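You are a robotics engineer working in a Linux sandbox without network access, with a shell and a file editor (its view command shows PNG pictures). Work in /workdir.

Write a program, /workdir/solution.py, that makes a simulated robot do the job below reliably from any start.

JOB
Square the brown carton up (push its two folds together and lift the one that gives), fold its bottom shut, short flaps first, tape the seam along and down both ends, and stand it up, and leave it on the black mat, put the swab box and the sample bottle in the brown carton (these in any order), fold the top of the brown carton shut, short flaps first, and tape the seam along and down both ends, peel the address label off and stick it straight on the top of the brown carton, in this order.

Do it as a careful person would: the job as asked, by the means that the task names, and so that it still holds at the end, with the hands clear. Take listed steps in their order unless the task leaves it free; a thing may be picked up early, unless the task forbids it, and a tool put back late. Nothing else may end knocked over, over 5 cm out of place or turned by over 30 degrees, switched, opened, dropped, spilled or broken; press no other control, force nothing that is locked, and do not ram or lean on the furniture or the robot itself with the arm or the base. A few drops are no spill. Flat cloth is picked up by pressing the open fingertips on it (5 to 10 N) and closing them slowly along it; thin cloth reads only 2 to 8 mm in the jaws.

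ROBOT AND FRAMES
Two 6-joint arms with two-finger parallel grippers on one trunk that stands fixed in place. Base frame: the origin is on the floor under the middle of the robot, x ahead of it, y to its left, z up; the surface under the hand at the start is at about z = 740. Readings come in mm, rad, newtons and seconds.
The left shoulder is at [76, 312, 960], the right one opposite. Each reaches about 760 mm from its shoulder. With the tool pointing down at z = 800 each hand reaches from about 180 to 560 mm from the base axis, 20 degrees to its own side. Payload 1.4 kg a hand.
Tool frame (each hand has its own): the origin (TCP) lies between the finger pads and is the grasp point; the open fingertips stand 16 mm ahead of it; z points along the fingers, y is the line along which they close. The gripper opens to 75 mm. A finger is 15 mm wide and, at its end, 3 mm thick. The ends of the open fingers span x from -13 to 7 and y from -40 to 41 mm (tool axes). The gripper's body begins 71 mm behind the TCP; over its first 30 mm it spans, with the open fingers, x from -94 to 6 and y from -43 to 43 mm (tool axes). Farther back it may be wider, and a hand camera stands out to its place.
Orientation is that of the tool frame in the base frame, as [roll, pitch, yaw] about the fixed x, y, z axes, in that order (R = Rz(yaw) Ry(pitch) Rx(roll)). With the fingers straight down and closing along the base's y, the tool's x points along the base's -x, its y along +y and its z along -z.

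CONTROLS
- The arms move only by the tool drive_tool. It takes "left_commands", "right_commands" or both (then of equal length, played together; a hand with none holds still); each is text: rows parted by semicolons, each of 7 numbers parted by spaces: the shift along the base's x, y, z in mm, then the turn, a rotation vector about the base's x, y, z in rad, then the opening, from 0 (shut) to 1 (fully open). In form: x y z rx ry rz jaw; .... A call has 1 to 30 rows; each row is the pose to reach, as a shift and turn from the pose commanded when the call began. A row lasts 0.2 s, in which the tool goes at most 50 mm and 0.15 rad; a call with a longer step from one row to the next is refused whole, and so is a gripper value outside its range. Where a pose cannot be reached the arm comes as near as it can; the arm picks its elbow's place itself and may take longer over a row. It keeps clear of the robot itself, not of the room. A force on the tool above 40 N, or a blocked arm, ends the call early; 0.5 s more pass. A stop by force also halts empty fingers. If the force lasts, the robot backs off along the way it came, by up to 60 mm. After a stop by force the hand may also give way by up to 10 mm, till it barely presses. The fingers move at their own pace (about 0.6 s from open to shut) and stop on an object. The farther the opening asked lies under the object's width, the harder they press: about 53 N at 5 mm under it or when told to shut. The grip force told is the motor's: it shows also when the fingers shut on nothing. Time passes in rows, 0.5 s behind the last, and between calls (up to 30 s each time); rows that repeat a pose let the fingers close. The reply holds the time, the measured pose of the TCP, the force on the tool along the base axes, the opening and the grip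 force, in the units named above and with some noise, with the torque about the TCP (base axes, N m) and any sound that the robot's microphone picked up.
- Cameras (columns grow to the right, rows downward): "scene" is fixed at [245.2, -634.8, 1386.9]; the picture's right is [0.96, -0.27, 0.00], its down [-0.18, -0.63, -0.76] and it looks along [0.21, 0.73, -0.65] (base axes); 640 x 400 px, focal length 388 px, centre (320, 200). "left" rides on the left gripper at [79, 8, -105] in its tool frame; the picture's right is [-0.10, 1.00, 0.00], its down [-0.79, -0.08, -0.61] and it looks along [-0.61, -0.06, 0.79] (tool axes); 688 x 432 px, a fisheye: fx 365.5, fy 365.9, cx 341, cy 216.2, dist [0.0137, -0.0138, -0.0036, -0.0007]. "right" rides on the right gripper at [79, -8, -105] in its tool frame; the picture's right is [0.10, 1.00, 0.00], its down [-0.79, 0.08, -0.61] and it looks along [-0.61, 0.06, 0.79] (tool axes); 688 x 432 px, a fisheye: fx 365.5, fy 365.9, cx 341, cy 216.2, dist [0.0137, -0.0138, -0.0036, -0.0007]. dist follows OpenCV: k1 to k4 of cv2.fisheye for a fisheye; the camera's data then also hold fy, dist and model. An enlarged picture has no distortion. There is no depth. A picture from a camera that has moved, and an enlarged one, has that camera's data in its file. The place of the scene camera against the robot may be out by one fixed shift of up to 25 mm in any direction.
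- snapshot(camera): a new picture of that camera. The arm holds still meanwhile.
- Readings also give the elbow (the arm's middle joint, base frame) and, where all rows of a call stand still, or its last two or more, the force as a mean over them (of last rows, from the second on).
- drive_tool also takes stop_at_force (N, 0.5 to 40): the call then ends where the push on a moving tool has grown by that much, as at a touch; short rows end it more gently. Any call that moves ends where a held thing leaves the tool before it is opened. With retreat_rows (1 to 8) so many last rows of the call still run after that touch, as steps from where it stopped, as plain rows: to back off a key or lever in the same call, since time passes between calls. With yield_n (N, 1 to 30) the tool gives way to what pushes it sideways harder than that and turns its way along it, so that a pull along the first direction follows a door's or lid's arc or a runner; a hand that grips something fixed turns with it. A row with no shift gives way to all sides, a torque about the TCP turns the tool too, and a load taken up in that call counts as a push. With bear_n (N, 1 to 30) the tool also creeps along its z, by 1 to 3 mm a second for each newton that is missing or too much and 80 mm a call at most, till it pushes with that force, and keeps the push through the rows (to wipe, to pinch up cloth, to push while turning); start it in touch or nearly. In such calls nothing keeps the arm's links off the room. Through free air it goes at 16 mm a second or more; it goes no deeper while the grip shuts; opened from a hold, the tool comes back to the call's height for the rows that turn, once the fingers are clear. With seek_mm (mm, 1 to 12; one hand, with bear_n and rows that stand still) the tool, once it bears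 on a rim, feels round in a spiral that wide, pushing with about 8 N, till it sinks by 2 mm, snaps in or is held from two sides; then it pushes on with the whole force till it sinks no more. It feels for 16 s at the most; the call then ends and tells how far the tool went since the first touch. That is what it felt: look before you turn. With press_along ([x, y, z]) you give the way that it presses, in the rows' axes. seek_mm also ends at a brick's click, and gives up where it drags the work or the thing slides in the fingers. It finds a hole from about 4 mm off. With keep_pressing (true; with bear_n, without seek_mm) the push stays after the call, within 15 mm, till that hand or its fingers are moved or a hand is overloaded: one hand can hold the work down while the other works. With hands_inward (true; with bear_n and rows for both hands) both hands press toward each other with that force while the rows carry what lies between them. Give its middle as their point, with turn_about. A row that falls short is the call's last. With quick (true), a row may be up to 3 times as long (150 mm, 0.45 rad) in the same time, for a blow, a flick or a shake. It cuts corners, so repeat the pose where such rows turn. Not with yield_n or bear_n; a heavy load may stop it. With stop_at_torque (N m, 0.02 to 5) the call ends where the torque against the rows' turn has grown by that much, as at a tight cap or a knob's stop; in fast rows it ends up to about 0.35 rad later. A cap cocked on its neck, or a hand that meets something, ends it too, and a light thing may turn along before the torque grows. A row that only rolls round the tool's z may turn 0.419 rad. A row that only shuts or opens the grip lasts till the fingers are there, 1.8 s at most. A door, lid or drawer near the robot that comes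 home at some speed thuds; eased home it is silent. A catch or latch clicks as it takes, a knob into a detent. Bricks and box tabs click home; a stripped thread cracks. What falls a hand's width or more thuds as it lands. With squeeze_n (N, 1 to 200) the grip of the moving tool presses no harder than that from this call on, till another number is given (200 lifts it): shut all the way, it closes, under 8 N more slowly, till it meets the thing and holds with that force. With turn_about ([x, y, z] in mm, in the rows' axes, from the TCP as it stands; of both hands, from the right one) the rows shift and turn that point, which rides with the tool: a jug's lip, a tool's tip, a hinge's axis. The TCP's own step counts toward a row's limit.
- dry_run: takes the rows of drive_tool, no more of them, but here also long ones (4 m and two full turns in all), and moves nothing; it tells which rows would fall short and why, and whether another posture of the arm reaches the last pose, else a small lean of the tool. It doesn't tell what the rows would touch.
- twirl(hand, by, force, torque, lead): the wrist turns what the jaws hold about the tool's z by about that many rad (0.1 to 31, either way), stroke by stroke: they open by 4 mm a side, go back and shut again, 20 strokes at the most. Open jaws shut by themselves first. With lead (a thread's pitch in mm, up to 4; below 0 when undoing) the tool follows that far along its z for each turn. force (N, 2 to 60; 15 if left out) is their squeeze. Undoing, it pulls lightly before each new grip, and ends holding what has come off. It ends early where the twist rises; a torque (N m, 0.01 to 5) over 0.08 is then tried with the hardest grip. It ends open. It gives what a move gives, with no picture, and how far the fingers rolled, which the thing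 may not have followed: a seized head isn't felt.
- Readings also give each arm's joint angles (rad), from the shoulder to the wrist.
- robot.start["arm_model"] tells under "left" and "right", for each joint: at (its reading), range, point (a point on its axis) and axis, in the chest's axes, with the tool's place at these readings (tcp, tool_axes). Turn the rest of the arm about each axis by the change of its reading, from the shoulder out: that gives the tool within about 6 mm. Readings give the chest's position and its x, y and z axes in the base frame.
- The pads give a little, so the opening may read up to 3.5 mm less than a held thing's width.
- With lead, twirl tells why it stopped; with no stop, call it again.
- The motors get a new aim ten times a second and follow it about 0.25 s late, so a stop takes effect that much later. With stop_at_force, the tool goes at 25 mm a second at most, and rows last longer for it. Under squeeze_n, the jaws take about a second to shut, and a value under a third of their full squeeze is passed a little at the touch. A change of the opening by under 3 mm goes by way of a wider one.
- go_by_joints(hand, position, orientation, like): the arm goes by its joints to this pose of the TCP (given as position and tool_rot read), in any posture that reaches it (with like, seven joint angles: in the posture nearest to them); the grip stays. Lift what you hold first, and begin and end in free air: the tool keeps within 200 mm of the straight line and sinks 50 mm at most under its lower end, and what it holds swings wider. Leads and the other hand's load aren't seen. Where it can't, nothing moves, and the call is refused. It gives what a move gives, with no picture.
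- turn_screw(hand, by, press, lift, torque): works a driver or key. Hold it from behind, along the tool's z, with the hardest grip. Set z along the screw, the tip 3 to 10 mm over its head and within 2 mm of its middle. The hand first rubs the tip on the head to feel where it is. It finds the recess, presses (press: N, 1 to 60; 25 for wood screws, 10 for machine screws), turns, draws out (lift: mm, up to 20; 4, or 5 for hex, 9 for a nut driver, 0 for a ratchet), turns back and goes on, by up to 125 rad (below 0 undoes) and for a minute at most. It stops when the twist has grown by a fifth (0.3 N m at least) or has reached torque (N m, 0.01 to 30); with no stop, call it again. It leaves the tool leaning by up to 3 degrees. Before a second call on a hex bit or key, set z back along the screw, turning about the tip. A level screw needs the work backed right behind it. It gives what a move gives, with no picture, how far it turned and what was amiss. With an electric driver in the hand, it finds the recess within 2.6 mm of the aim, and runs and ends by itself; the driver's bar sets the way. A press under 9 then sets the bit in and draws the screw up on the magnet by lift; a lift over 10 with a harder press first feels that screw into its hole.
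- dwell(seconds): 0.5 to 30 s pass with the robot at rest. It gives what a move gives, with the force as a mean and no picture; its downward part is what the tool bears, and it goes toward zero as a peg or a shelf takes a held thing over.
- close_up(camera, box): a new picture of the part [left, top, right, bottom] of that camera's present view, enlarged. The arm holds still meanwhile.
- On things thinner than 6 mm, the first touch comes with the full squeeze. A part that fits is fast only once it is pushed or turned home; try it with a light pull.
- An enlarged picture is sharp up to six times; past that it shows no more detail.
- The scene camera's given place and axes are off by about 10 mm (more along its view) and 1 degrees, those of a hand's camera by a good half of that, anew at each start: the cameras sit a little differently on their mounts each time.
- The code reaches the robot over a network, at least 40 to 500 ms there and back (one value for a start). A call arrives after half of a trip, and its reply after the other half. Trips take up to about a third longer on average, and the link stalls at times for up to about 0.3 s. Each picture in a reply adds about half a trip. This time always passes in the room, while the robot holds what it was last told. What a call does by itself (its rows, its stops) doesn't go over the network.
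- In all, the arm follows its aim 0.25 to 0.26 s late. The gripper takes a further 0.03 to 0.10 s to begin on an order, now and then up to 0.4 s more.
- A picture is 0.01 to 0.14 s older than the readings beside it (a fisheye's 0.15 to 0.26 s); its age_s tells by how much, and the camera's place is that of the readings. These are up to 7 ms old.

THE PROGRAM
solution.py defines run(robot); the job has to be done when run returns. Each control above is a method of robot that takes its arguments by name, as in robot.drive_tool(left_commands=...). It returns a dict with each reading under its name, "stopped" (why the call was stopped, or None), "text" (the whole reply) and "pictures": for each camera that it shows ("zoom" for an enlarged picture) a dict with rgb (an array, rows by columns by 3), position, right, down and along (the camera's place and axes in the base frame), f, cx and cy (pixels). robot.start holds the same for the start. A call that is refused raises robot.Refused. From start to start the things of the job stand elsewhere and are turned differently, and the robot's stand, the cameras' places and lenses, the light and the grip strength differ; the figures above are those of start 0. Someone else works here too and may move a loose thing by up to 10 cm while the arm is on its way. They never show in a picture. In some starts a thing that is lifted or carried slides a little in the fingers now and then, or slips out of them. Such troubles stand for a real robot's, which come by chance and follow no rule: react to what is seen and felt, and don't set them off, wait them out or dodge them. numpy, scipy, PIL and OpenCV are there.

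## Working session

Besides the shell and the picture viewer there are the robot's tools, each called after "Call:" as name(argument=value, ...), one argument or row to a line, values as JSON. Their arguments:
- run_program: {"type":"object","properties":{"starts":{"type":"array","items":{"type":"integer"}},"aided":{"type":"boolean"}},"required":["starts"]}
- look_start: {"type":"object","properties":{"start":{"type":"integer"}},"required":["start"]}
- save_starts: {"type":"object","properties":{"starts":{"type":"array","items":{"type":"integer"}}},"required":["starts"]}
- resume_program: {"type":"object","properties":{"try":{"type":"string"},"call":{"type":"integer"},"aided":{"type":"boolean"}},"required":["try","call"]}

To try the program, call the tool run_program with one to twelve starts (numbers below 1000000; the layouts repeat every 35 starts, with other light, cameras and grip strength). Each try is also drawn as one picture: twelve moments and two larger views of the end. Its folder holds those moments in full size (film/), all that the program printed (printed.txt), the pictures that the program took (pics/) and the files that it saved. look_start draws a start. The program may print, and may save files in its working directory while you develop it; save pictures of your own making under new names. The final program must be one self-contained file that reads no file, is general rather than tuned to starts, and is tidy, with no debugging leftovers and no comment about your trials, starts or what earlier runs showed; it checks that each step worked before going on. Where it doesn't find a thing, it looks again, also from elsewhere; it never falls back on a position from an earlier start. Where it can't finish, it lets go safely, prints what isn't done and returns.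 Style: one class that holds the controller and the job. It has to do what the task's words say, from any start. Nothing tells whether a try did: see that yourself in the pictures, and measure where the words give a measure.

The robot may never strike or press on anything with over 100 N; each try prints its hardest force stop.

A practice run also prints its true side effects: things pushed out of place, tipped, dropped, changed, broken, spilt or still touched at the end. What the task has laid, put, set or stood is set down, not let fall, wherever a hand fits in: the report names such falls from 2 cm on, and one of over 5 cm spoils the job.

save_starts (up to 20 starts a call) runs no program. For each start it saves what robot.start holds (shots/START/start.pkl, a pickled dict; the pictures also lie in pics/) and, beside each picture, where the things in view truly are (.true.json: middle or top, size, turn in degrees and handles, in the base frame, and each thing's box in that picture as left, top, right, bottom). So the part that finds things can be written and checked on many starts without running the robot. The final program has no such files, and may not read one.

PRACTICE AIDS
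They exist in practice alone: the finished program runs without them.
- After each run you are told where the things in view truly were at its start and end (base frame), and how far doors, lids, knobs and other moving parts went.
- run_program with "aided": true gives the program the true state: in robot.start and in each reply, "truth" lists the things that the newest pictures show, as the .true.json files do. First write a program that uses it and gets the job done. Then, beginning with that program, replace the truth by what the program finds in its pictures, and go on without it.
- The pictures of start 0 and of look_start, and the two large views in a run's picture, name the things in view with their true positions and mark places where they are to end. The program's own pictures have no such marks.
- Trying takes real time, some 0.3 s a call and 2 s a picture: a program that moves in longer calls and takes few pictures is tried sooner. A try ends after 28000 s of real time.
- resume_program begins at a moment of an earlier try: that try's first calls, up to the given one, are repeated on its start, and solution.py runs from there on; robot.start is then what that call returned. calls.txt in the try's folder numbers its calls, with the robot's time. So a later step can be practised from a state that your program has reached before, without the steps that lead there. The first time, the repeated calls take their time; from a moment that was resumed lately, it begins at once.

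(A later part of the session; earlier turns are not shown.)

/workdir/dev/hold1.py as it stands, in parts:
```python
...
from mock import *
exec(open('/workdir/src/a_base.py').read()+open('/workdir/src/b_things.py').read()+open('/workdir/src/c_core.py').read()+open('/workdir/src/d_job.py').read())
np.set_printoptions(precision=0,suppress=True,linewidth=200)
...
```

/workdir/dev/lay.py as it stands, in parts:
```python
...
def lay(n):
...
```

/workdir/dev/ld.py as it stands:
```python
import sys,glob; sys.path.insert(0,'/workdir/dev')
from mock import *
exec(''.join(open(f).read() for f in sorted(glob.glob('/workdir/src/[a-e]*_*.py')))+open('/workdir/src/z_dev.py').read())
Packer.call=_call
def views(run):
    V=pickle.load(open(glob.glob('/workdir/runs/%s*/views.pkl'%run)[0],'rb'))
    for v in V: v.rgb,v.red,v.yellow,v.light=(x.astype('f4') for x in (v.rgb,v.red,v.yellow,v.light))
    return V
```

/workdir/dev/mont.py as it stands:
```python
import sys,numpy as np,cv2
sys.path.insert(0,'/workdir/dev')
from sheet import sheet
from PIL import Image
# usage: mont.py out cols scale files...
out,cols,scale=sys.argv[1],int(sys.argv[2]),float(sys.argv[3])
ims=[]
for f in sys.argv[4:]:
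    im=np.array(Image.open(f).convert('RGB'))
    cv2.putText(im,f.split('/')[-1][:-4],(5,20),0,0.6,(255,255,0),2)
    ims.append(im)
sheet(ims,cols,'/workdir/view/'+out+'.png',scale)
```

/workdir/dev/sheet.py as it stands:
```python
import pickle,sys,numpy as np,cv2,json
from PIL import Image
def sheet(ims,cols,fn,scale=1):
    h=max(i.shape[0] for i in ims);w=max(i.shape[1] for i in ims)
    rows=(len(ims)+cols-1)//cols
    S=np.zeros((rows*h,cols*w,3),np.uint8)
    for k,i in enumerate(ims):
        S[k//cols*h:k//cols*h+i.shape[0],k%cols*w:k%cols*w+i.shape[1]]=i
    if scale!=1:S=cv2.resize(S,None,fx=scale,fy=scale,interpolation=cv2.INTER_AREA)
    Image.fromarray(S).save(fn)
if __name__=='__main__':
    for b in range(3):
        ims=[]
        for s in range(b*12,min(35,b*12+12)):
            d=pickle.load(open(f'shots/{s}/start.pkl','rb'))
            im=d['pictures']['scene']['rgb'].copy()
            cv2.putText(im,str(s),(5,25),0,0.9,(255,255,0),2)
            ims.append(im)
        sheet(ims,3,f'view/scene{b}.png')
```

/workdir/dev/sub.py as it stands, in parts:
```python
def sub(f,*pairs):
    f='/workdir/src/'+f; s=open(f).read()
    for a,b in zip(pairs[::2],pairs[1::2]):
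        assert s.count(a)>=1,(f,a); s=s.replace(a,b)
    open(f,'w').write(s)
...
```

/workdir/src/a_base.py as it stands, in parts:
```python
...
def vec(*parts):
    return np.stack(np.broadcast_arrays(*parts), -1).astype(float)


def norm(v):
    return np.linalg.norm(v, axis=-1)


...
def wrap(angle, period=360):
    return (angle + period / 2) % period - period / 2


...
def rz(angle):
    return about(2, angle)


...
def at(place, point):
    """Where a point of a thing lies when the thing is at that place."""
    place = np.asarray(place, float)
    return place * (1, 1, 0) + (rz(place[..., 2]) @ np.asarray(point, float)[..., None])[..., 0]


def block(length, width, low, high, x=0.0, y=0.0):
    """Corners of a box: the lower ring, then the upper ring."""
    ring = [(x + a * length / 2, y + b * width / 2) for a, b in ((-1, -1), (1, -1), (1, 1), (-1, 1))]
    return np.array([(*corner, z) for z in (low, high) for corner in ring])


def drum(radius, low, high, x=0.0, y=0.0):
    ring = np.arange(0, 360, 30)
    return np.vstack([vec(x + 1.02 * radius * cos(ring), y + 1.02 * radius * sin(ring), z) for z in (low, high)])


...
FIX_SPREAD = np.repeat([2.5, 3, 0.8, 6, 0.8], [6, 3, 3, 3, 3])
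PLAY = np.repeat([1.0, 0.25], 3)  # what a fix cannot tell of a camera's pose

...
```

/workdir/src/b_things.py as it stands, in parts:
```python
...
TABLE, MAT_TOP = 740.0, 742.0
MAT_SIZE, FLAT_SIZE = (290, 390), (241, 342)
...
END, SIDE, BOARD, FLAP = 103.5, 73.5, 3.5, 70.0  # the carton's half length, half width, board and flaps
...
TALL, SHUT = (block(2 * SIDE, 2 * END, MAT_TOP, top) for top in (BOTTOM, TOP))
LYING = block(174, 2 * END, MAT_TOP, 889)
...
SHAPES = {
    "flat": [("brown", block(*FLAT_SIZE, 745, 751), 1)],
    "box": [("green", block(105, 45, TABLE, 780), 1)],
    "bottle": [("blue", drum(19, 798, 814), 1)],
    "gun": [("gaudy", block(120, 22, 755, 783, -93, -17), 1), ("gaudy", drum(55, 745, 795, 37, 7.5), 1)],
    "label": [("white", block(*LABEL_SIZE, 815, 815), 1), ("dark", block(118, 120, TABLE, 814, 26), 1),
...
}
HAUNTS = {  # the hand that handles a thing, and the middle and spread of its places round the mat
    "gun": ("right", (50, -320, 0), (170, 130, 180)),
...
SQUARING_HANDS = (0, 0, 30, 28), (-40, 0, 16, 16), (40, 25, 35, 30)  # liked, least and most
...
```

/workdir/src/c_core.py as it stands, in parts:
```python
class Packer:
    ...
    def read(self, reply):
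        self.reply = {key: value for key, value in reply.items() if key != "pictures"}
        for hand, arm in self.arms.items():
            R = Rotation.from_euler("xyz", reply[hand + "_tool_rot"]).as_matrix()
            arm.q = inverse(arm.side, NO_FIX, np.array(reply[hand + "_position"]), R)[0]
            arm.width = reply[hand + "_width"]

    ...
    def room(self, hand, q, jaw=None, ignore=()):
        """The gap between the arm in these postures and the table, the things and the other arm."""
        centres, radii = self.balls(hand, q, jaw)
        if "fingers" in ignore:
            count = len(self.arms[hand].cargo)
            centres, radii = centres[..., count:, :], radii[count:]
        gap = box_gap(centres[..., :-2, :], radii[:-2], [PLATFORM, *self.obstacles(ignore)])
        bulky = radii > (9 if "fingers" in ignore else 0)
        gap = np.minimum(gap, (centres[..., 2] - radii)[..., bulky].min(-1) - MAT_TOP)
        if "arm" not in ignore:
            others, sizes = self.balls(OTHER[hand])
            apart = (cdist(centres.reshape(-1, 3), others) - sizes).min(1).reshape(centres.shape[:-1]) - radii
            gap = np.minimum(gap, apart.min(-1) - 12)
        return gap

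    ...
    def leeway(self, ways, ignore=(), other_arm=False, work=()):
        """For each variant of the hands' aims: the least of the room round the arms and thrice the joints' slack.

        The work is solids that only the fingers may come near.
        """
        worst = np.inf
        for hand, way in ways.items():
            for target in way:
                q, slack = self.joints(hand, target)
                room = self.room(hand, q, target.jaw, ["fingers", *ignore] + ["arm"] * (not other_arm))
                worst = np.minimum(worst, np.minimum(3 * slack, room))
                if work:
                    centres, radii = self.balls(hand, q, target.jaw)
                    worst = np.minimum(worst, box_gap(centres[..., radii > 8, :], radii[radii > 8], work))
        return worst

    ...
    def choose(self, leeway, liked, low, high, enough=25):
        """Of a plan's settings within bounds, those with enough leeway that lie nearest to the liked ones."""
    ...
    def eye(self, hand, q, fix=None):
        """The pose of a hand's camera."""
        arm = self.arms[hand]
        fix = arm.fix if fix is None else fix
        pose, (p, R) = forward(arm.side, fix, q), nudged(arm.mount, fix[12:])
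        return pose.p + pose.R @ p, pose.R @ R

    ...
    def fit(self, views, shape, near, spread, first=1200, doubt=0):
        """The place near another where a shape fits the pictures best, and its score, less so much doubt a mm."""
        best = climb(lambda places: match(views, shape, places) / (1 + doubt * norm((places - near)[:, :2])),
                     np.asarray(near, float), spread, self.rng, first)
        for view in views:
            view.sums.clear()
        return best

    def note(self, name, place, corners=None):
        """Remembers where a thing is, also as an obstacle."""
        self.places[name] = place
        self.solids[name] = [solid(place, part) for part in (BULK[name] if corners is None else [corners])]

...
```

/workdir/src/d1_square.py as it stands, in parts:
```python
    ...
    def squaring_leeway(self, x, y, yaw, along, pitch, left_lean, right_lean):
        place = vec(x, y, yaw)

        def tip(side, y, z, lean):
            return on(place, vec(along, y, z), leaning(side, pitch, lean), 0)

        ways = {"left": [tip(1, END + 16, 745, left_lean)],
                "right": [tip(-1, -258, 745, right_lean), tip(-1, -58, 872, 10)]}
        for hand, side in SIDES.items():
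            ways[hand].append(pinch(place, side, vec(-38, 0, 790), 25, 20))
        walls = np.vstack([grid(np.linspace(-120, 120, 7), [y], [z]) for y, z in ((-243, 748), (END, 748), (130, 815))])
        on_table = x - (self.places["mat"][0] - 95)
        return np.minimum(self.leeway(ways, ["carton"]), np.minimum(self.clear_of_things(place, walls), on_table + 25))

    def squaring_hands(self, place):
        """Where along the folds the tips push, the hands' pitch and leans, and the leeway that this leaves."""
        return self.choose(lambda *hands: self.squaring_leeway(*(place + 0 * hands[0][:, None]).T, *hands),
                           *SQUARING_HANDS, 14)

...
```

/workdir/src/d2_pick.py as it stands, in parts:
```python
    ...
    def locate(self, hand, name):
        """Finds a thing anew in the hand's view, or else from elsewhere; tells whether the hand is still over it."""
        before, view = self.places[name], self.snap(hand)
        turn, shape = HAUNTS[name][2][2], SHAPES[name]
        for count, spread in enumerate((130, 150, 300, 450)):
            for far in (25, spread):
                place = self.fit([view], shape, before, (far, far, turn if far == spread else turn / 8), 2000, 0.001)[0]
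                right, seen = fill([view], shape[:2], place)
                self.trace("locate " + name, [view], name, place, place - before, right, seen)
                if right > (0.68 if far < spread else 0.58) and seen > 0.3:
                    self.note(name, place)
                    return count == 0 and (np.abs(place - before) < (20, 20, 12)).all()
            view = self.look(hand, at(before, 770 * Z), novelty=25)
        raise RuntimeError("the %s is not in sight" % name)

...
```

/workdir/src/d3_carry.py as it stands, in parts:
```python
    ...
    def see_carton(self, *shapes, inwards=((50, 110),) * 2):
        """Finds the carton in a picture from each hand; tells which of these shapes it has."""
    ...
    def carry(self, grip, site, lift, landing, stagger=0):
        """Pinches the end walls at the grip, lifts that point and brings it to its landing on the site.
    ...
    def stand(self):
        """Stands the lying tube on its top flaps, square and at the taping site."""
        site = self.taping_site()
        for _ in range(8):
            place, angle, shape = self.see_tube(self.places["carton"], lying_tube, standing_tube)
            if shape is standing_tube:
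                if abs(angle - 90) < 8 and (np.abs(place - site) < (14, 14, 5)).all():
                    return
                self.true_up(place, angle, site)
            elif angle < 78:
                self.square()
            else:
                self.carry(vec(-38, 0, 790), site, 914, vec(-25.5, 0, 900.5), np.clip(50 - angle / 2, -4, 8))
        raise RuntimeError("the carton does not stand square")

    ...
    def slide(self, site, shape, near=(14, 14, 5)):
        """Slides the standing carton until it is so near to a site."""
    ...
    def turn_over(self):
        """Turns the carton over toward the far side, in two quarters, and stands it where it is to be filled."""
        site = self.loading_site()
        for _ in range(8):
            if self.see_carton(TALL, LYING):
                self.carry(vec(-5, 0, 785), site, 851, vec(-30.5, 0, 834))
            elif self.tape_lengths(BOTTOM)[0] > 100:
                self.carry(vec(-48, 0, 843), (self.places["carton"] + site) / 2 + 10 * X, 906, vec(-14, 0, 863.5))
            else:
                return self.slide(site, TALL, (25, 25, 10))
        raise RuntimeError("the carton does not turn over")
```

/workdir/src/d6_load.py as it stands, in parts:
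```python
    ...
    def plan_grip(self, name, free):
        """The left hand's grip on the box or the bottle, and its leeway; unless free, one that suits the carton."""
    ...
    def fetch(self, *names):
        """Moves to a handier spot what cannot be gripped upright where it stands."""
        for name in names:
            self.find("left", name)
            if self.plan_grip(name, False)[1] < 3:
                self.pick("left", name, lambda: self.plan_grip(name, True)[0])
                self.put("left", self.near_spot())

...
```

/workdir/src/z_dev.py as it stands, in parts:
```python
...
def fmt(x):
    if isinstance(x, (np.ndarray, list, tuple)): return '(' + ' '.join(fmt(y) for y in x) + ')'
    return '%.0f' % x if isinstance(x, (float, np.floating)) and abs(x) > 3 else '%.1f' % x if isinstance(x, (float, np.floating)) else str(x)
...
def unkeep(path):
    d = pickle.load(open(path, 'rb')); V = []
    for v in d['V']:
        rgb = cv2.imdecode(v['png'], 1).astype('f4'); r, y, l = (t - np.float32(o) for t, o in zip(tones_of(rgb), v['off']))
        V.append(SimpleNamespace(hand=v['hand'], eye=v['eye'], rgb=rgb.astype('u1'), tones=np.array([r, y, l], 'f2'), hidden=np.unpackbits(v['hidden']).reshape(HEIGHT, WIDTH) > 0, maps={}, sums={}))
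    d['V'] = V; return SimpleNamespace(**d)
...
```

```bash
cd /workdir; grep -E "gun|TROUBLE|plan \(\(" runs/092_start10/log.txt | sed 's/C[=~].*//' | cut -c1-200 | head -24; for d in runs/09[0-2]_*; do echo $d $(grep -m1 -A8 "grip gun" $d/log.txt | grep -E "plan \(\(|put gun" | sed 's/ l(.*//' | cut -c1-100) $(grep "locate gun" $d/log.txt | sed -n 3p | sed 's/C[=~].*//'); done; grep -E "site|TROUBLE|drag|tube" runs/092_start16/log.txt | sed 's/C[=~].*//' | cut -c1-170 | head -20
```

```text
mat(3 3 0.7) flat(2.0 -2.8 0.8) apex (-14 -10 -24 -9) (-26 12 -20 11) gun(2.8 -0.5 0.8) box(4 0.0 1.8) bottle(4 1.2 -0.0) label(3 -0.4 1.0)
84 locate gun (539 -290 13) (-3 -0.6 -0.3) 1.0 0.8 
86 locate gun (539 -290 13) (0.0 -0.0 -0.0) 1.0 0.9 
89 grip gun 22 47 l(227 334 979) F(0 -1 0) r(469 -324 751) F(5 0 0) 
90 plan ((400 -292 50) 12) ((590 -334 -60) 3)
102 put gun (400 -292 50) l(226 334 979) F(1 0 0) r(363 -361 819) F(3 0 -2) 
DONE 3 lay the tape gun ready call 102 time 186.5
174 locate gun (406 -291 47) (6 1.2 -2.5) 0.8 1.0 
176 locate gun (413 -285 46) (7 6 -1.1) 0.7 1.0 
TROUBLE move<_dmove<reach<pick<take_gun<tape<close RuntimeError('the right hand cannot reach [ 389. -334.  802.]')
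TROUBLE travel<pick<take_gun<tape<close RuntimeError('the right hand cannot reach its next pose')
TROUBLE travel<pick<take_gun<tape<close RuntimeError('the right hand cannot reach its next pose')
TROUBLE travel<pick<take_gun<tape<close RuntimeError('the right hand cannot reach its next pose')
TROUBLE travel<pick<take_gun<tape<close RuntimeError('the right hand cannot reach its next pose')
222 locate gun (404 -285 50) (-8 -0.3 4) 0.9 0.8 
224 locate gun (401 -288 50) (-3 -2.9 0.3) 0.9 0.8 
227 grip gun 22 32 l(225 334 980) F(0 0 0) r(366 -358 751) F(1 0 1) 
240 put gun (539 -290 13) l(225 334 980) F(-1 0 0) r(463 -325 820) F(5 0 -2) 
241 locate gun (539 -291 14) (-0.2 -0.6 0.5) 1.0 0.9 
Not done: fold and tape the long bottom flaps; stand the carton up; put the swab box in; put the sample bottle in; slide the carton back; fold the short top flaps; fold and tape the long top flaps; le
runs/090_start2 165 put gun (382 -259 -43) 167 locate gun (380 -258 -42) (-1.9 0.6 1.3) 0.9 1.0
runs/091_start7
runs/092_start10 90 plan ((400 -292 50) 12) ((590 -334 -60) 3) 102 put gun (400 -292 50) 174 locate gun (406 -291 47) (6 1.2 -2.5) 0.8 1.0
runs/092_start12 140 plan ((549 -347 56) 22) ((599 -406 -74) 20) 152 put gun (549 -347 56) 214 locate gun (549 -350 56) (0.2 -3 0.2) 0.9 1.0
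runs/092_start14 157 plan ((430 -307 58) 22) ((496 -376 -67) 24) 169 put gun (430 -307 58) 233 locate gun (430 -310 58) (-0.1 -3 -0.0) 0.9 1.0
runs/092_start16
runs/092_start3 91 plan ((515 -327 84) 17) ((351 -251 -44) 20) 103 put gun (351 -251 -44) 162 locate gun (351 -250 -43) (-0.3 0.0 0.8) 0.8 1.0
runs/092_start6 120 plan ((459 -323 80) 10) ((416 -322 -55) 11) 132 put gun (416 -322 -55) 226 locate gun (421 -324 -54) (5 -2.1 0.8) 0.9 1.0
runs/092_start9 87 plan ((454 -303 57) 22) ((547 -373 -68) 23) 99 put gun (454 -303 57) 159 locate gun (456 -304 57) (1.4 -1.1 -0.3) 0.9 1.0
28 lying_tube (547 -189 -24) 1.1 
28 site (499 -153 0.4 -7 6 29 25) 20 (547 -189 -24) -100
28 drag (519 -253 -24) (506 -211 -18) 28 25
37 lying_tube (528 -146 -14) 1.7 
37 site (499 -159 -3 -23 7 29 27) 20 (528 -146 -14) 11
TROUBLE travel<bring<open_tube<square RuntimeError('the left hand cannot reach its next pose')
45 lying_tube (531 -145 -13) 0.6 
45 site (510 -155 -0.7 -6 11 28 27) 20 (531 -145 -13) 11
TROUBLE travel<bring<open_tube<square RuntimeError('the left hand cannot reach its next pose')
53 lying_tube (529 -145 -13) 1.0 
53 site (480 -175 -6 -12 4 25 26) 30 (529 -145 -13) 11
TROUBLE travel<bring<open_tube<square RuntimeError('the left hand cannot reach its next pose')
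62 lying_tube (527 -151 -12) 0.0 
62 site (496 -162 -6 -14 2.3 33 25) 21 (527 -151 -12) 14
TROUBLE travel<bring<open_tube<square RuntimeError('the left hand cannot reach its next pose')
71 lying_tube (529 -151 -11) 0.0 
71 site (490 -153 2.9 -1.7 4 30 24) 20 (529 -151 -11) 14
TROUBLE move<_dmove<play<open_tube<square RuntimeError('the left hand cannot reach [522. -46. 772.]')
```

```bash
cd /workdir; ls runs/092_start10/*gun.jpg; python3 dev/mont.py a 2 1.2 $(ls runs/092_start10/*locate_gun.jpg | sed -n 3,6p)
```

```text
runs/092_start10/v06_locate_gun.jpg
runs/092_start10/v07_locate_gun.jpg
runs/092_start10/v14_locate_gun.jpg
runs/092_start10/v15_locate_gun.jpg
runs/092_start10/v20_locate_gun.jpg
runs/092_start10/v21_locate_gun.jpg
runs/092_start10/v22_locate_gun.jpg
```

View /workdir/view/a.png

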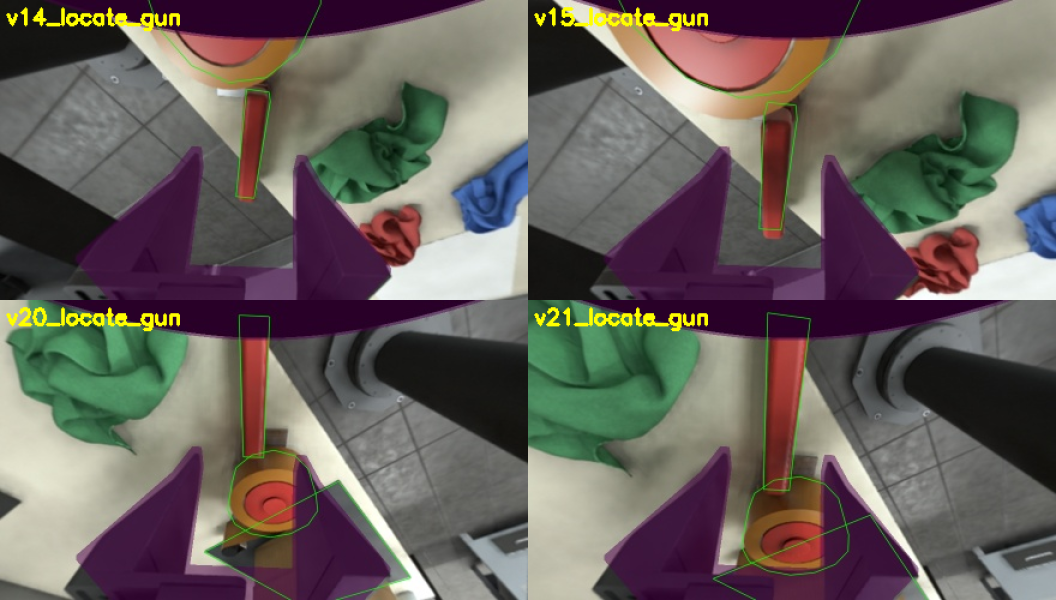

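```bash
cd /workdir; cat > /tmp/t.py <<'E'
exec(open("/workdir/dev/lay.py").read().split("if __name__")[0])
P=lay(0)
H,Rl=SHAPES['gun'][0][1],SHAPES['gun'][1][1]
hub=drum(36,795,796,37,7.5)
S={'1':[('gaudy',H,1),('gaudy',Rl,1)],'3':[('gaudy',H,3),('gaudy',Rl,1)],'6':[('gaudy',H,6),('gaudy',Rl,1)]}
E={k:[] for k in S}; names=[]
fs=sorted(glob.glob('/workdir/runs/0[89]*/k*locate_gun.pkl')); print(len(fs))
for f in fs[-170:]:
    k=unkeep(f); t=k.T.get('red tape gun')
    if not t or t[0].get('n')!=k.n or abs(t[0].get('tilt',0))>3 and abs(t[0].get('tilt',0)-180)>3 and abs(t[0].get('tilt',0)-90)>3: continue
    tp=vec(*t[1][:2],t[0]['yaw']+k.mat[2]); e=k.V[0].eye[0]
    neck=((e-tp*(1,1,0))@rz(tp[2]))[0]>-60
    for n,s in S.items():
        p=P.fit(k.V,s,tp+(5,5,2),(25,25,22),2000,0.001)[0]; d=(p-tp)@rz(tp[2]); d[2]=wrap(d[2])
        g=((at(p,(-52,-17,0))-at(tp,(-52,-17,0)))@rz(tp[2]))
        E[n].append((neck,g[0],g[1],d[2]))
    names.append(f[14:-15])
for n in S:
    a=np.array(E[n])
    for neck in (0,1):
        b=a[a[:,0]==neck][:,1:]; print(n,neck,len(b),np.median(b,0),b.std(0),np.abs(b-np.median(b,0)).max(0))
a=np.array([E[n] for n in S])
for i in np.argsort(-np.abs(a[0,:,1]))[:8]: print(names[i],a[:,i].ravel())
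E
time python3 /tmp/t.py
```

```text
371
1 0 62 [ 2.5 -1.3  0.9] [2.4 1.5 0.4] [9.3 4.  1. ]
1 1 108 [ 0.9 -1.6  0. ] [6.1 3.2 2.2] [31.6 19.7 10.6]
3 0 62 [ 9.6 -1.1  0.9] [4.1 1.4 0.4] [16.6  3.6  1.4]
3 1 108 [ 1.7 -1.5 -0.1] [20.   3.1  2.2] [50.6 16.2 12.1]
6 0 62 [12.  -0.8  1. ] [5.1 1.3 0.5] [14.3  4.   1.2]
6 1 108 [41.8 -1.2  0.2] [16.9  3.3  2.3] [43.  16.2  9.7]
086_start8/k20 [  1.   32.5 -11.7  -8.7   1.   50.5 -15.3  -9.2   1.   57.9 -14.   -9.5]
086_start8/k21 [  1.   32.2 -11.9  -8.7   1.   52.2 -15.8 -12.2   1.   55.4 -16.2  -8.3]
089_start11/k27 [  1.  -25.5 -21.3 -10.5   1.  -13.2 -17.7 -10.6   1.   19.8 -17.1  -9.2]
089_start11/k28 [  1.  -25.2 -21.2 -10.5   1.  -13.1 -17.7 -10.6   1.   19.9 -17.5  -9.2]
092_start10/k15 [ 1.  12.3 -2.9 -3.3  1.  12.6 -2.4 -2.2  1.  48.2 -7.3 -5.8]
088_start13/k99 [ 0.  11.8  0.7  1.2  0.  22.9  1.   1.1  0.  24.8  1.2  1.3]
092_start14/k36 [ 1.   7.  -2.8 -2.6  1.  49.  -2.1 -1.1  1.  49.1 -2.1 -1.1]
088_start4/k35 [ 0.   6.7 -0.4  0.9  0.  13.3  0.2  1.3  0.  14.1  0.2  1.4]
real	0m29.385s
user	0m27.820s
sys	0m1.431s
```

```bash
cd /workdir; python3 - <<'E'
s=open('/tmp/t.py').read()
a=s.index("S={"); b=s.index("\n",a)
s=s[:a]+"""B=[('gaudy',H,1),('gaudy',Rl,1)]
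def butt(w,e=-153): return [('gaudy',block(24,20,783,783,e+12,-17),w),('gaudy',block(24,20,755,783,e-12,-17),-w*0),('gaudy',block(24,20,783,783,e-12,-17),-w)]
S={'1':B,'b4':B+butt(4),'b10':B+butt(10),'short':[('gaudy',block(100,22,755,783,-103,-17),3),('gaudy',Rl,1)],'short10':[('gaudy',block(100,22,755,783,-103,-17),2),('gaudy',Rl,1)]+butt(10)}"""+s[b:]
s=s.replace("fs[-170:]","[f for f in fs[-170:] if '086_start8' not in f and '089_start11' not in f]")
open('/tmp/t.py','w').write(s)
E
time python3 /tmp/t.py
```

```text
371
1 0 62 [ 2.6 -1.3  0.9] [2.4 1.5 0.4] [9.  3.9 1. ]
1 1 102 [ 1.  -1.6  0.1] [2.6 1.1 1.3] [11.3  3.1  3.4]
b4 0 62 [11.8 -1.3  0.6] [5.3 1.5 0.4] [13.3  3.2  1.2]
b4 1 102 [ 0.2 -1.5 -0.1] [1.9 1.  1. ] [9.7 2.8 2.8]
b10 0 62 [11.9 -0.9  0.6] [5.4 1.4 0.5] [13.3  3.3  1.3]
b10 1 102 [-0.2 -1.5 -0.1] [1.5 1.  1. ] [4.5 2.8 2.1]
short 0 62 [11.6 -1.8  0.5] [4.8 1.5 0.4] [10.9  3.5  1.1]
short 1 102 [ 1.9 -1.5 -0. ] [5.2 1.1 1.1] [43.4  3.3  2.4]
short10 0 62 [11.8 -1.4  0.4] [5.4 1.4 0.5] [13.4  3.4  1.3]
short10 1 102 [ 0.  -1.5 -0.1] [1.6 1.  1. ] [4.3 2.8 2.1]
092_start10/k15 [ 1.  12.3 -2.9 -3.3  1.   9.9 -3.3 -2.9  1.   1.8 -1.2 -1.   1.  14.6 -2.5 -2.4  1.   3.2 -1.2 -0.8]
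088_start13/k99 [ 0.  11.7  0.7  1.1  0.  20.9  1.   1.   0.  21.   1.2  1.1  0.  22.2  0.6  0.9  0.  21.   1.1  1.1]
092_start14/k36 [ 1.   7.1 -2.9 -2.5  1.   2.4 -2.6 -2.1  1.   1.4 -2.8 -2.1  1.   8.  -2.5 -2.3  1.   1.6 -2.5 -2. ]
088_start4/k35 [ 0.   6.8 -0.4  0.9  0.  10.3  0.1  1.   0.  10.3  0.2  1.1  0.  11.5 -0.6  0.8  0.  10.2 -0.4  0.6]
092_start12/k38 [ 0.   6.6 -0.6  0.4  0.  11.9 -0.5  0.2  0.  11.9 -0.3  0.3  0.  14.9 -1.   0.   0.  11.9 -0.7  0.1]
092_start9/k42 [ 0.   6.1  1.   0.6  0.  15.9  1.1  0.3  0.  15.9  1.2  0.4  0.  14.5  0.7  0.4  0.  15.9  0.9  0.2]
088_start13/k19 [ 1.   6.1 -2.9 -2.5  1.   1.5 -1.7 -1.5  1.   0.7 -1.8 -1.5  1.   7.1 -2.1 -1.9  1.   1.  -1.6 -1.5]
092_start6/k35 [ 0.   6.   0.8  1.4  0.  12.   0.9  1.2  0.  12.1  1.1  1.2  0.  10.7  0.6  1.   0.  12.   0.5  0.9]
real	1m8.209s
user	1m5.264s
sys	0m2.385s
```

```bash
cd /workdir; python3 - <<'E'
s=open('/tmp/t.py').read()
a=s.index("S={"); b=s.index("\n",a)
s=s[:a]+"""S={'n10':B+butt(10)[2:],'n10b':B+butt(10,-151)[2:],'n5':B+butt(5)[2:]}"""+s[b:]
open('/tmp/t.py','w').write(s)
E
time python3 /tmp/t.py
```

```text
371
n10 0 62 [31.9  4.8 12.4] [15.7 18.2 18.9] [43.7 46.1 42.7]
n10 1 102 [-1.  -1.7 -0.1] [3.8 1.8 2.2] [32.   9.8 13.2]
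n10b 0 62 [29.1  4.  12. ] [15.3 18.4 18. ] [38.  49.6 43. ]
n10b 1 102 [-1.9 -1.6 -0.3] [3.9 1.8 2.2] [33.   9.8 13.3]
n5 0 62 [32.6  2.6 13.4] [11.2  8.  11.6] [35.  38.5 40.8]
n5 1 102 [-0.5 -1.6  0. ] [2.  1.  1.2] [9.7 2.6 4.5]
088_start13/k99 [ 0.  45.4 -4.5 10.4  0.  40.   7.8 -7.   0.  43.4  4.  13.9]
092_start9/k06 [ 0.  44.4 10.7 22.3  0.  42.9  9.1 21.7  0.  -0.1 -2.8  1.6]
092_start10/k20 [ 0.  43.4  0.2 11.8  0.  41.4 -0.3 11.7  0.  43.6 -0.6 10.8]
088_start13/k101 [ 0.  40.8 10.9 20.2  0.  39.4  8.7 19.4  0.  41.8  9.6 18.5]
088_start0/k42 [ 0.  40.2  7.9 17.6  0.  40.3  1.9 14.4  0.  41.2  4.4 15.1]
088_start4/k05 [ 0.  40.1  7.4 16.3  0.  38.4  5.7 15.6  0.  39.8  6.7 15.4]
092_start3/k40 [ 0.  40.1  5.  -8.1  0.  38.1  5.3 -8.2  0.   3.2 -0.5  1.1]
088_start13/k05 [ 0.  39.9 12.6 20.   0.  37.6 13.3 20.9  0.   2.5 -0.7  0.9]
real	0m31.764s
user	0m30.722s
sys	0m1.240s
```

```bash
cd /workdir; python3 - <<'E'
exec(open('/workdir/dev/sub.py').read())
sub('c_core.py','''        gap = np.minimum(gap, (centres[..., 2] - radii)[..., bulky].min(-1) - MAT_TOP)
''','''        gap = np.minimum(gap, (centres[..., 2] - radii)[..., bulky].min(-1) - MAT_TOP)
        gap = np.minimum(gap, norm(centres[..., UPPER_ARM_BALLS, :] - centres[..., CAMERA_BALL, None, :]).min(-1) - 58)
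''',
'''"""The gap between the arm in these postures and the table, the things and the other arm."""''','''"""The gap between the arm in these postures and the table, the things, itself and the other arm."""''',
'''np.minimum(3 * slack, room))''','''np.minimum(3 * slack - 10 * (slack < 0), room))''')
sub('a_base.py','''PLAY = np.repeat''','''CAMERA_BALL, UPPER_ARM_BALLS = -18, slice(-7, -2)  # among the balls that fill an arm
PLAY = np.repeat''')
sub('b_things.py','''HAUNTS = {''','''BUTT_END = [("gaudy", block(24, 20, 783, 783, x, -17), weight) for x, weight in ((-141, 10), (-165, -10))]
HAUNTS = {''')
sub('d2_pick.py','''                    self.note(name, place)
                    return count''','''                    if name == "gun" and view.eye[1][:, 2] @ rz(place[2]) @ X < 0:
                        place = self.fit([view], shape + BUTT_END, place, (14, 6, 4), 500)[0]
                    self.note(name, place)
                    return count''')
sub('d1_square.py','''[tip(1, END + 16, 745, left_lean)],
                "right": [tip(-1, -258, 745, right_lean), tip''','''[tip(1, END + 16, z, left_lean) for z in (745, 800)],
                "right": [tip(-1, -258, z, right_lean) for z in (745, 790)] + [tip''')
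sub('d3_carry.py','''        for _ in range(8):
            if self.see_carton(TALL, LYING):''','''        for _ in range(10):
            if self.see_carton(TALL, LYING):''','''            else:
                return self.slide(site, TALL, (25, 25, 10))
''','''            elif (np.abs(self.places["carton"] - site) > (25, 25, 10)).any():
                self.carry(815 * Z, site, 815, 815 * Z)
            else:
                return
''')
sub('d6_load.py','''"""Moves to a handier spot what cannot be gripped upright where it stands."""''','''"""Moves to a handier spot what stands on the mat, or cannot be gripped upright where it stands."""''',
'''            if self.plan_grip(name, False)[1] < 3:''','''            on_mat = (2 * np.abs(self.places[name] - self.places["mat"])[:2] < MAT_SIZE).all()
            if on_mat or self.plan_grip(name, False)[1] < 3:''')
E
cat > /tmp/t.py <<'E'
exec(open("/workdir/dev/lay.py").read().split("if __name__")[0])
for n in range(35):
    P=lay(n); P.note("carton", P.places["flat"], SHAPES["flat"][0][1]); mat=P.places['mat']; place=at(P.places["flat"], 70 * Y) + P.places["flat"] * Z
    bounds = (*place[:2], 0), (mat[0] - 70, mat[1] - 60, -13), (mat[0] + 90, mat[1] + 170, 13)
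    print(n, *[fmt(P.plan_grip(k,False)[1]) for k in ('box','bottle') if k in P.places], 'sq',fmt(P.squaring_hands(place)[1]), fmt(P.choose(P.squaring_leeway, *np.hstack([bounds, SQUARING_HANDS]), 20)[1]),end=' | ')
E
time python3 /tmp/t.py; ./res -
```

```text
0 -0.4 50 sq -8 20 | 1 2.0 47 sq 14 21 | 2 39 33 sq 5 16 | 3 12 12 sq 14 14 | 4 9 50 sq -272 20 | 5 -8 50 sq -8 9 | 6 16 12 sq -15 10 | 7 50 12 sq 14 23 | 8 -8 47 sq 14 21 | 9 12 50 sq -8 13 | 10 -7 50 sq 0.5 20 | 11 4 48 sq -8 20 | 12 48 50 sq -16 9 | 13 7 39 sq -18 18 | 14 -8 45 sq -15 20 | 15 2.9 50 sq -8 20 | 16 12 47 sq -145 8 | 17 50 12 sq 4 21 | 18 12 12 sq -15 6 | 19 -8 50 sq -5 20 | 20 12 28 sq -1.9 22 | 21 -8 38 sq 13 21 | 22 13 12 sq -4 13 | 23 -2.7 50 sq -8 20 | 24 -8 45 sq 14 20 | 25 31 -694 sq -8 20 | 26 10 12 sq -663 -0.4 | 27 -7 50 sq -0.2 20 | 28 21 12 sq 14 20 | 29 -8 47 sq -1.6 16 | 30 0.7 47 sq 14 20 | 31 -13 12 sq -15 9 | 32 23 -408 sq 0.4 20 | 33 8 50 sq 14 21 | 34 -2.9 50 sq 10 22 | 2238 solution.py
real	0m57.413s
user	0m57.485s
sys	0m0.108s
```

Call:
run_program(
  starts=[6,10,12,16,15,17,18,19,20,21,22,23],
  aided=true,
)

```text
start 6: the program ran to its end; ended at 633 s after 290 calls; force stops 0; side effects: green cloth was pushed out of place; picture: runs/093_start6/film.png
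truly, at the start (base frame, mm): brown carton middle [321.0, 80.0, 744.0], turned -84.0 degrees; black mat top [335.0, 0.0, 742.0], turned -90.0 degrees; swab box middle [353.0, 259.0, 760.0], turned -20.0 degrees; brown carton inside top [277.0, 75.0, 815.0], turned -84.0 degrees; sample bottle middle [221.0, 312.0, 777.0], turned -179.0 degrees; address label middle [526.0, 285.0, 815.0], turned -92.0 degrees; brown carton back bottom flap middle [249.0, -68.0, 753.0], turned to 0.0 degrees (shut 90.0, open 0.0); brown carton back wall middle [335.0, -59.0, 753.0], turned to 178.0 degrees (shut 90.0, open 0.0); brown carton right bottom flap middle [256.0, -98.0, 746.0], turned to -0.0 degrees (shut 90.0, open 0.0); brown carton front bottom flap middle [235.0, 71.0, 744.0], turned to 0.0 degrees (shut 90.0, open 0.0); brown carton left bottom flap middle [236.0, 101.0, 750.0], turned to 0.0 degrees (shut 90.0, open 0.0); brown carton right wall middle [339.0, -90.0, 746.0], turned to 2.0 degrees (shut 90.0, open 0.0); brown carton left wall middle [318.0, 110.0, 750.0], turned to 2.0 degrees (shut 90.0, open 0.0); brown carton back top flap middle [421.0, -50.0, 753.0], turned to 0.0 degrees (shut 90.0, open 0.0); brown carton right top flap middle [420.0, -81.0, 746.0], turned to -0.0 degrees (shut 90.0, open 0.0); brown carton front top flap middle [407.0, 89.0, 744.0], turned to 0.0 degrees (shut 90.0, open 0.0)
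truly, at the end (base frame, mm): brown carton middle [339.0, -82.0, 864.0], turned -89.0 degrees; black mat top [335.0, 0.0, 742.0], turned -90.0 degrees; swab box middle [347.0, 274.0, 760.0], turned -16.0 degrees; brown carton inside top [411.0, -80.0, 908.0], turned -89.0 degrees; sample bottle middle [221.0, 312.0, 777.0], turned -179.0 degrees; address label middle [526.0, 285.0, 815.0], turned -92.0 degrees; brown carton right wall middle [413.0, -183.0, 863.0], turned to 89.0 degrees (shut 90.0, open 0.0); brown carton right bottom flap middle [413.0, -147.0, 909.0], turned to 91.7 degrees (shut 90.0, open 0.0); brown carton front bottom flap middle [375.0, -81.0, 914.0], turned to 90.4 degrees (shut 90.0, open 0.0); green tea towel middle [267.0, -515.0, 751.0]; brown carton right top flap middle [413.0, -183.0, 781.0], turned to 0.3 degrees (shut 90.0, open 0.0); red tape gun middle [290.0, -559.0, 775.0], turned -1.0 degrees; brown carton back bottom flap middle [447.0, -82.0, 914.0], turned to 90.4 degrees (shut 90.0, open 0.0); brown carton front top flap middle [339.0, -82.0, 777.0], turned to 1.0 degrees (shut 90.0, open 0.0); brown carton left bottom flap middle [409.0, -15.0, 908.0], turned to 92.9 degrees (shut 90.0, open 0.0); brown carton back wall middle [483.0, -81.0, 863.0], turned to 91.0 degrees (shut 90.0, open 0.0)
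truly, parts that move: brown carton back bottom flap turns from 90 (shut) to 0 (open) degrees: 0 at the start, 0 to 90.5 on the way, 90.4 at the end; brown carton back wall turns from 90 (shut) to 0 (open) degrees: 178 at the start, 45 to 178 on the way, 91 at the end; brown carton right bottom flap turns from 90 (shut) to 0 (open) degrees: -0 at the start, -0 to 152.1 on the way, 91.7 at the end; brown carton front bottom flap turns from 90 (shut) to 0 (open) degrees: 0 at the start, 0 to 90.5 on the way, 90.4 at the end; brown carton left bottom flap turns from 90 (shut) to 0 (open) degrees: 0 at the start, 0 to 154.7 on the way, 92.9 at the end; brown carton right wall turns from 90 (shut) to 0 (open) degrees: 2 at the start, 2 to 135 on the way, 89 at the end; brown carton left wall turns from 90 (shut) to 0 (open) degrees: 2 at the start, 2 to 135 on the way, 89 at the end; brown carton back top flap turns from 90 (shut) to 0 (open) degrees: 0 at the start, 0 to 10.1 on the way, 1.4 at the end

start 10: the program ran to its end; ended at 1173 s after 583 calls; force stops 0; side effects: none; picture: runs/093_start10/film.png
truly, at the start (base frame, mm): brown carton middle [456.0, 59.0, 744.0], turned -69.0 degrees; black mat top [485.0, 0.0, 742.0], turned -90.0 degrees; swab box middle [549.0, 243.0, 760.0], turned 3.0 degrees; brown carton inside top [414.0, 43.0, 815.0], turned -69.0 degrees; sample bottle middle [382.0, 289.0, 777.0], turned 124.0 degrees; address label middle [653.0, 289.0, 815.0], turned -90.0 degrees; brown carton front bottom flap middle [375.0, 28.0, 744.0], turned to 0.0 degrees (shut 90.0, open 0.0); brown carton left bottom flap middle [368.0, 58.0, 750.0], turned to 0.0 degrees (shut 90.0, open 0.0); brown carton back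 bottom flap middle [425.0, -102.0, 753.0], turned to 0.0 degrees (shut 90.0, open 0.0); brown carton left wall middle [445.0, 87.0, 750.0], turned to 2.0 degrees (shut 90.0, open 0.0); brown carton back wall middle [506.0, -71.0, 753.0], turned to 178.0 degrees (shut 90.0, open 0.0); brown carton left top flap middle [522.0, 117.0, 750.0], turned to 0.0 degrees (shut 90.0, open 0.0); brown carton front top flap middle [536.0, 90.0, 744.0], turned to 0.0 degrees (shut 90.0, open 0.0); brown carton back top flap middle [587.0, -40.0, 753.0], turned to 0.0 degrees (shut 90.0, open 0.0); red tape gun middle [533.0, -293.0, 769.0], turned 12.0 degrees
truly, at the end (base frame, mm): brown carton middle [512.0, -58.0, 794.0], turned -86.0 degrees; address label middle [438.0, -69.0, 847.0], turned -175.0 degrees; brown carton right top flap middle [444.0, -132.0, 841.0], turned to 90.0 degrees (shut 90.0, open 0.0); brown carton right wall middle [448.0, -167.0, 794.0], turned to 87.7 degrees (shut 90.0, open 0.0); brown carton back top flap middle [405.0, -71.0, 845.0], turned to 90.3 degrees (shut 90.0, open 0.0); brown carton back wall middle [369.0, -73.0, 794.0], turned to 92.3 degrees (shut 90.0, open 0.0); green tea towel middle [458.0, -476.0, 757.0]; brown carton front top flap middle [476.0, -60.0, 845.0], turned to 90.3 degrees (shut 90.0, open 0.0); brown carton left wall middle [433.0, 36.0, 794.0], turned to 87.7 degrees (shut 90.0, open 0.0); red tape gun middle [548.0, -293.0, 769.0], turned 12.0 degrees; brown carton left top flap middle [437.0, 1.0, 841.0], turned to 90.0 degrees (shut 90.0, open 0.0)
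truly, parts that move: brown carton front bottom flap turns from 90 (shut) to 0 (open) degrees: 0 at the start, 0 to 90.4 on the way, 90 at the end; brown carton left bottom flap turns from 90 (shut) to 0 (open) degrees: 0 at the start, 0 to 148.8 on the way, 89.7 at the end; brown carton back bottom flap turns from 90 (shut) to 0 (open) degrees: 0 at the start, 0 to 90.4 on the way, 90 at the end; brown carton left wall turns from 90 (shut) to 0 (open) degrees: 2 at the start, 2 to 135 on the way, 87.7 at the end; brown carton back wall turns from 90 (shut) to 0 (open) degrees: 178 at the start, 45 to 178 on the way, 92.3 at the end; brown carton left top flap turns from 90 (shut) to 0 (open) degrees: 0 at the start, -0.7 to 136.4 on the way, 90 at the end; brown carton front top flap turns from 90 (shut) to 0 (open) degrees: 0 at the start, -2.6 to 90.4 on the way, 90.3 at the end; brown carton back top flap turns from 90 (shut) to 0 (open) degrees: 0 at the start, -0.1 to 90.4 on the way, 90.3 at the end

start 12: the program ran to its end; ended at 1060 s after 552 calls; force stops 0; side effects: none; picture: runs/093_start12/film.png
truly, at the start (base frame, mm): brown carton middle [498.0, -83.0, 744.0], turned -78.0 degrees; black mat top [485.0, -100.0, 742.0], turned -90.0 degrees; swab box middle [372.0, 77.0, 762.0], turned -97.0 degrees; brown carton inside top [454.0, -92.0, 815.0], turned -78.0 degrees; sample bottle middle [485.0, 178.0, 777.0], turned -139.0 degrees; address label middle [627.0, 179.0, 815.0], turned -101.0 degrees; brown carton front bottom flap middle [413.0, -101.0, 744.0], turned to 0.0 degrees (shut 90.0, open 0.0); brown carton left bottom flap middle [411.0, -71.0, 750.0], turned to 0.0 degrees (shut 90.0, open 0.0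); brown carton back bottom flap middle [443.0, -238.0, 753.0], turned to 0.0 degrees (shut 90.0, open 0.0); brown carton right bottom flap middle [453.0, -266.0, 746.0], turned to -0.0 degrees (shut 90.0, open 0.0); brown carton left wall middle [491.0, -53.0, 750.0], turned to 2.0 degrees (shut 90.0, open 0.0); brown carton back wall middle [527.0, -219.0, 753.0], turned to 178.0 degrees (shut 90.0, open 0.0); brown carton right wall middle [534.0, -249.0, 746.0], turned to 2.0 degrees (shut 90.0, open 0.0); brown carton left top flap middle [572.0, -36.0, 750.0], turned to 0.0 degrees (shut 90.0, open 0.0); brown carton front top flap middle [582.0, -64.0, 744.0], turned to 0.0 degrees (shut 90.0, open 0.0); brown carton back top flap middle [612.0, -201.0, 753.0], turned to 0.0 degrees (shut 90.0, open 0.0)
truly, at the end (base frame, mm): brown carton middle [517.0, -71.0, 794.0], turned -86.0 degrees; address label middle [445.0, -77.0, 847.0], turned -177.0 degrees; brown carton right top flap middle [450.0, -142.0, 841.0], turned to 90.4 degrees (shut 90.0, open 0.0); brown carton right wall middle [452.0, -177.0, 794.0], turned to 89.6 degrees (shut 90.0, open 0.0); brown carton back top flap middle [409.0, -78.0, 845.0], turned to 90.4 degrees (shut 90.0, open 0.0); brown carton back wall middle [374.0, -81.0, 794.0], turned to 90.4 degrees (shut 90.0, open 0.0); brown carton front top flap middle [482.0, -73.0, 845.0], turned to 90.3 degrees (shut 90.0, open 0.0); green tea towel middle [458.0, -576.0, 757.0]; red tape gun middle [541.0, -401.0, 769.0], turned 10.0 degrees; brown carton left top flap middle [441.0, -10.0, 841.0], turned to 90.0 degrees (shut 90.0, open 0.0); brown carton left wall middle [439.0, 26.0, 794.0], turned to 89.6 degrees (shut 90.0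, open 0.0)
truly, parts that move: brown carton front bottom flap turns from 90 (shut) to 0 (open) degrees: 0 at the start, 0 to 90.5 on the way, 90 at the end; brown carton left bottom flap turns from 90 (shut) to 0 (open) degrees: 0 at the start, 0 to 151.2 on the way, 89.7 at the end; brown carton back bottom flap turns from 90 (shut) to 0 (open) degrees: 0 at the start, 0 to 90.5 on the way, 90 at the end; brown carton right bottom flap turns from 90 (shut) to 0 (open) degrees: -0 at the start, -0 to 153.1 on the way, 89.7 at the end; brown carton left wall turns from 90 (shut) to 0 (open) degrees: 2 at the start, 2 to 135 on the way, 89.6 at the end; brown carton back wall turns from 90 (shut) to 0 (open) degrees: 178 at the start, 45 to 178 on the way, 90.4 at the end; brown carton right wall turns from 90 (shut) to 0 (open) degrees: 2 at the start, 2 to 135 on the way, 89.6 at the end; brown carton left top flap turns from 90 (shut) to 0 (open) degrees: 0 at the start, -1.2 to 136.4 on the way, 90 at the end

start 16: the program ran to its end; ended at 1151 s after 587 calls; force stops 0; side effects: swab box was let fall 2 cm into its place; picture: runs/093_start16/film.png
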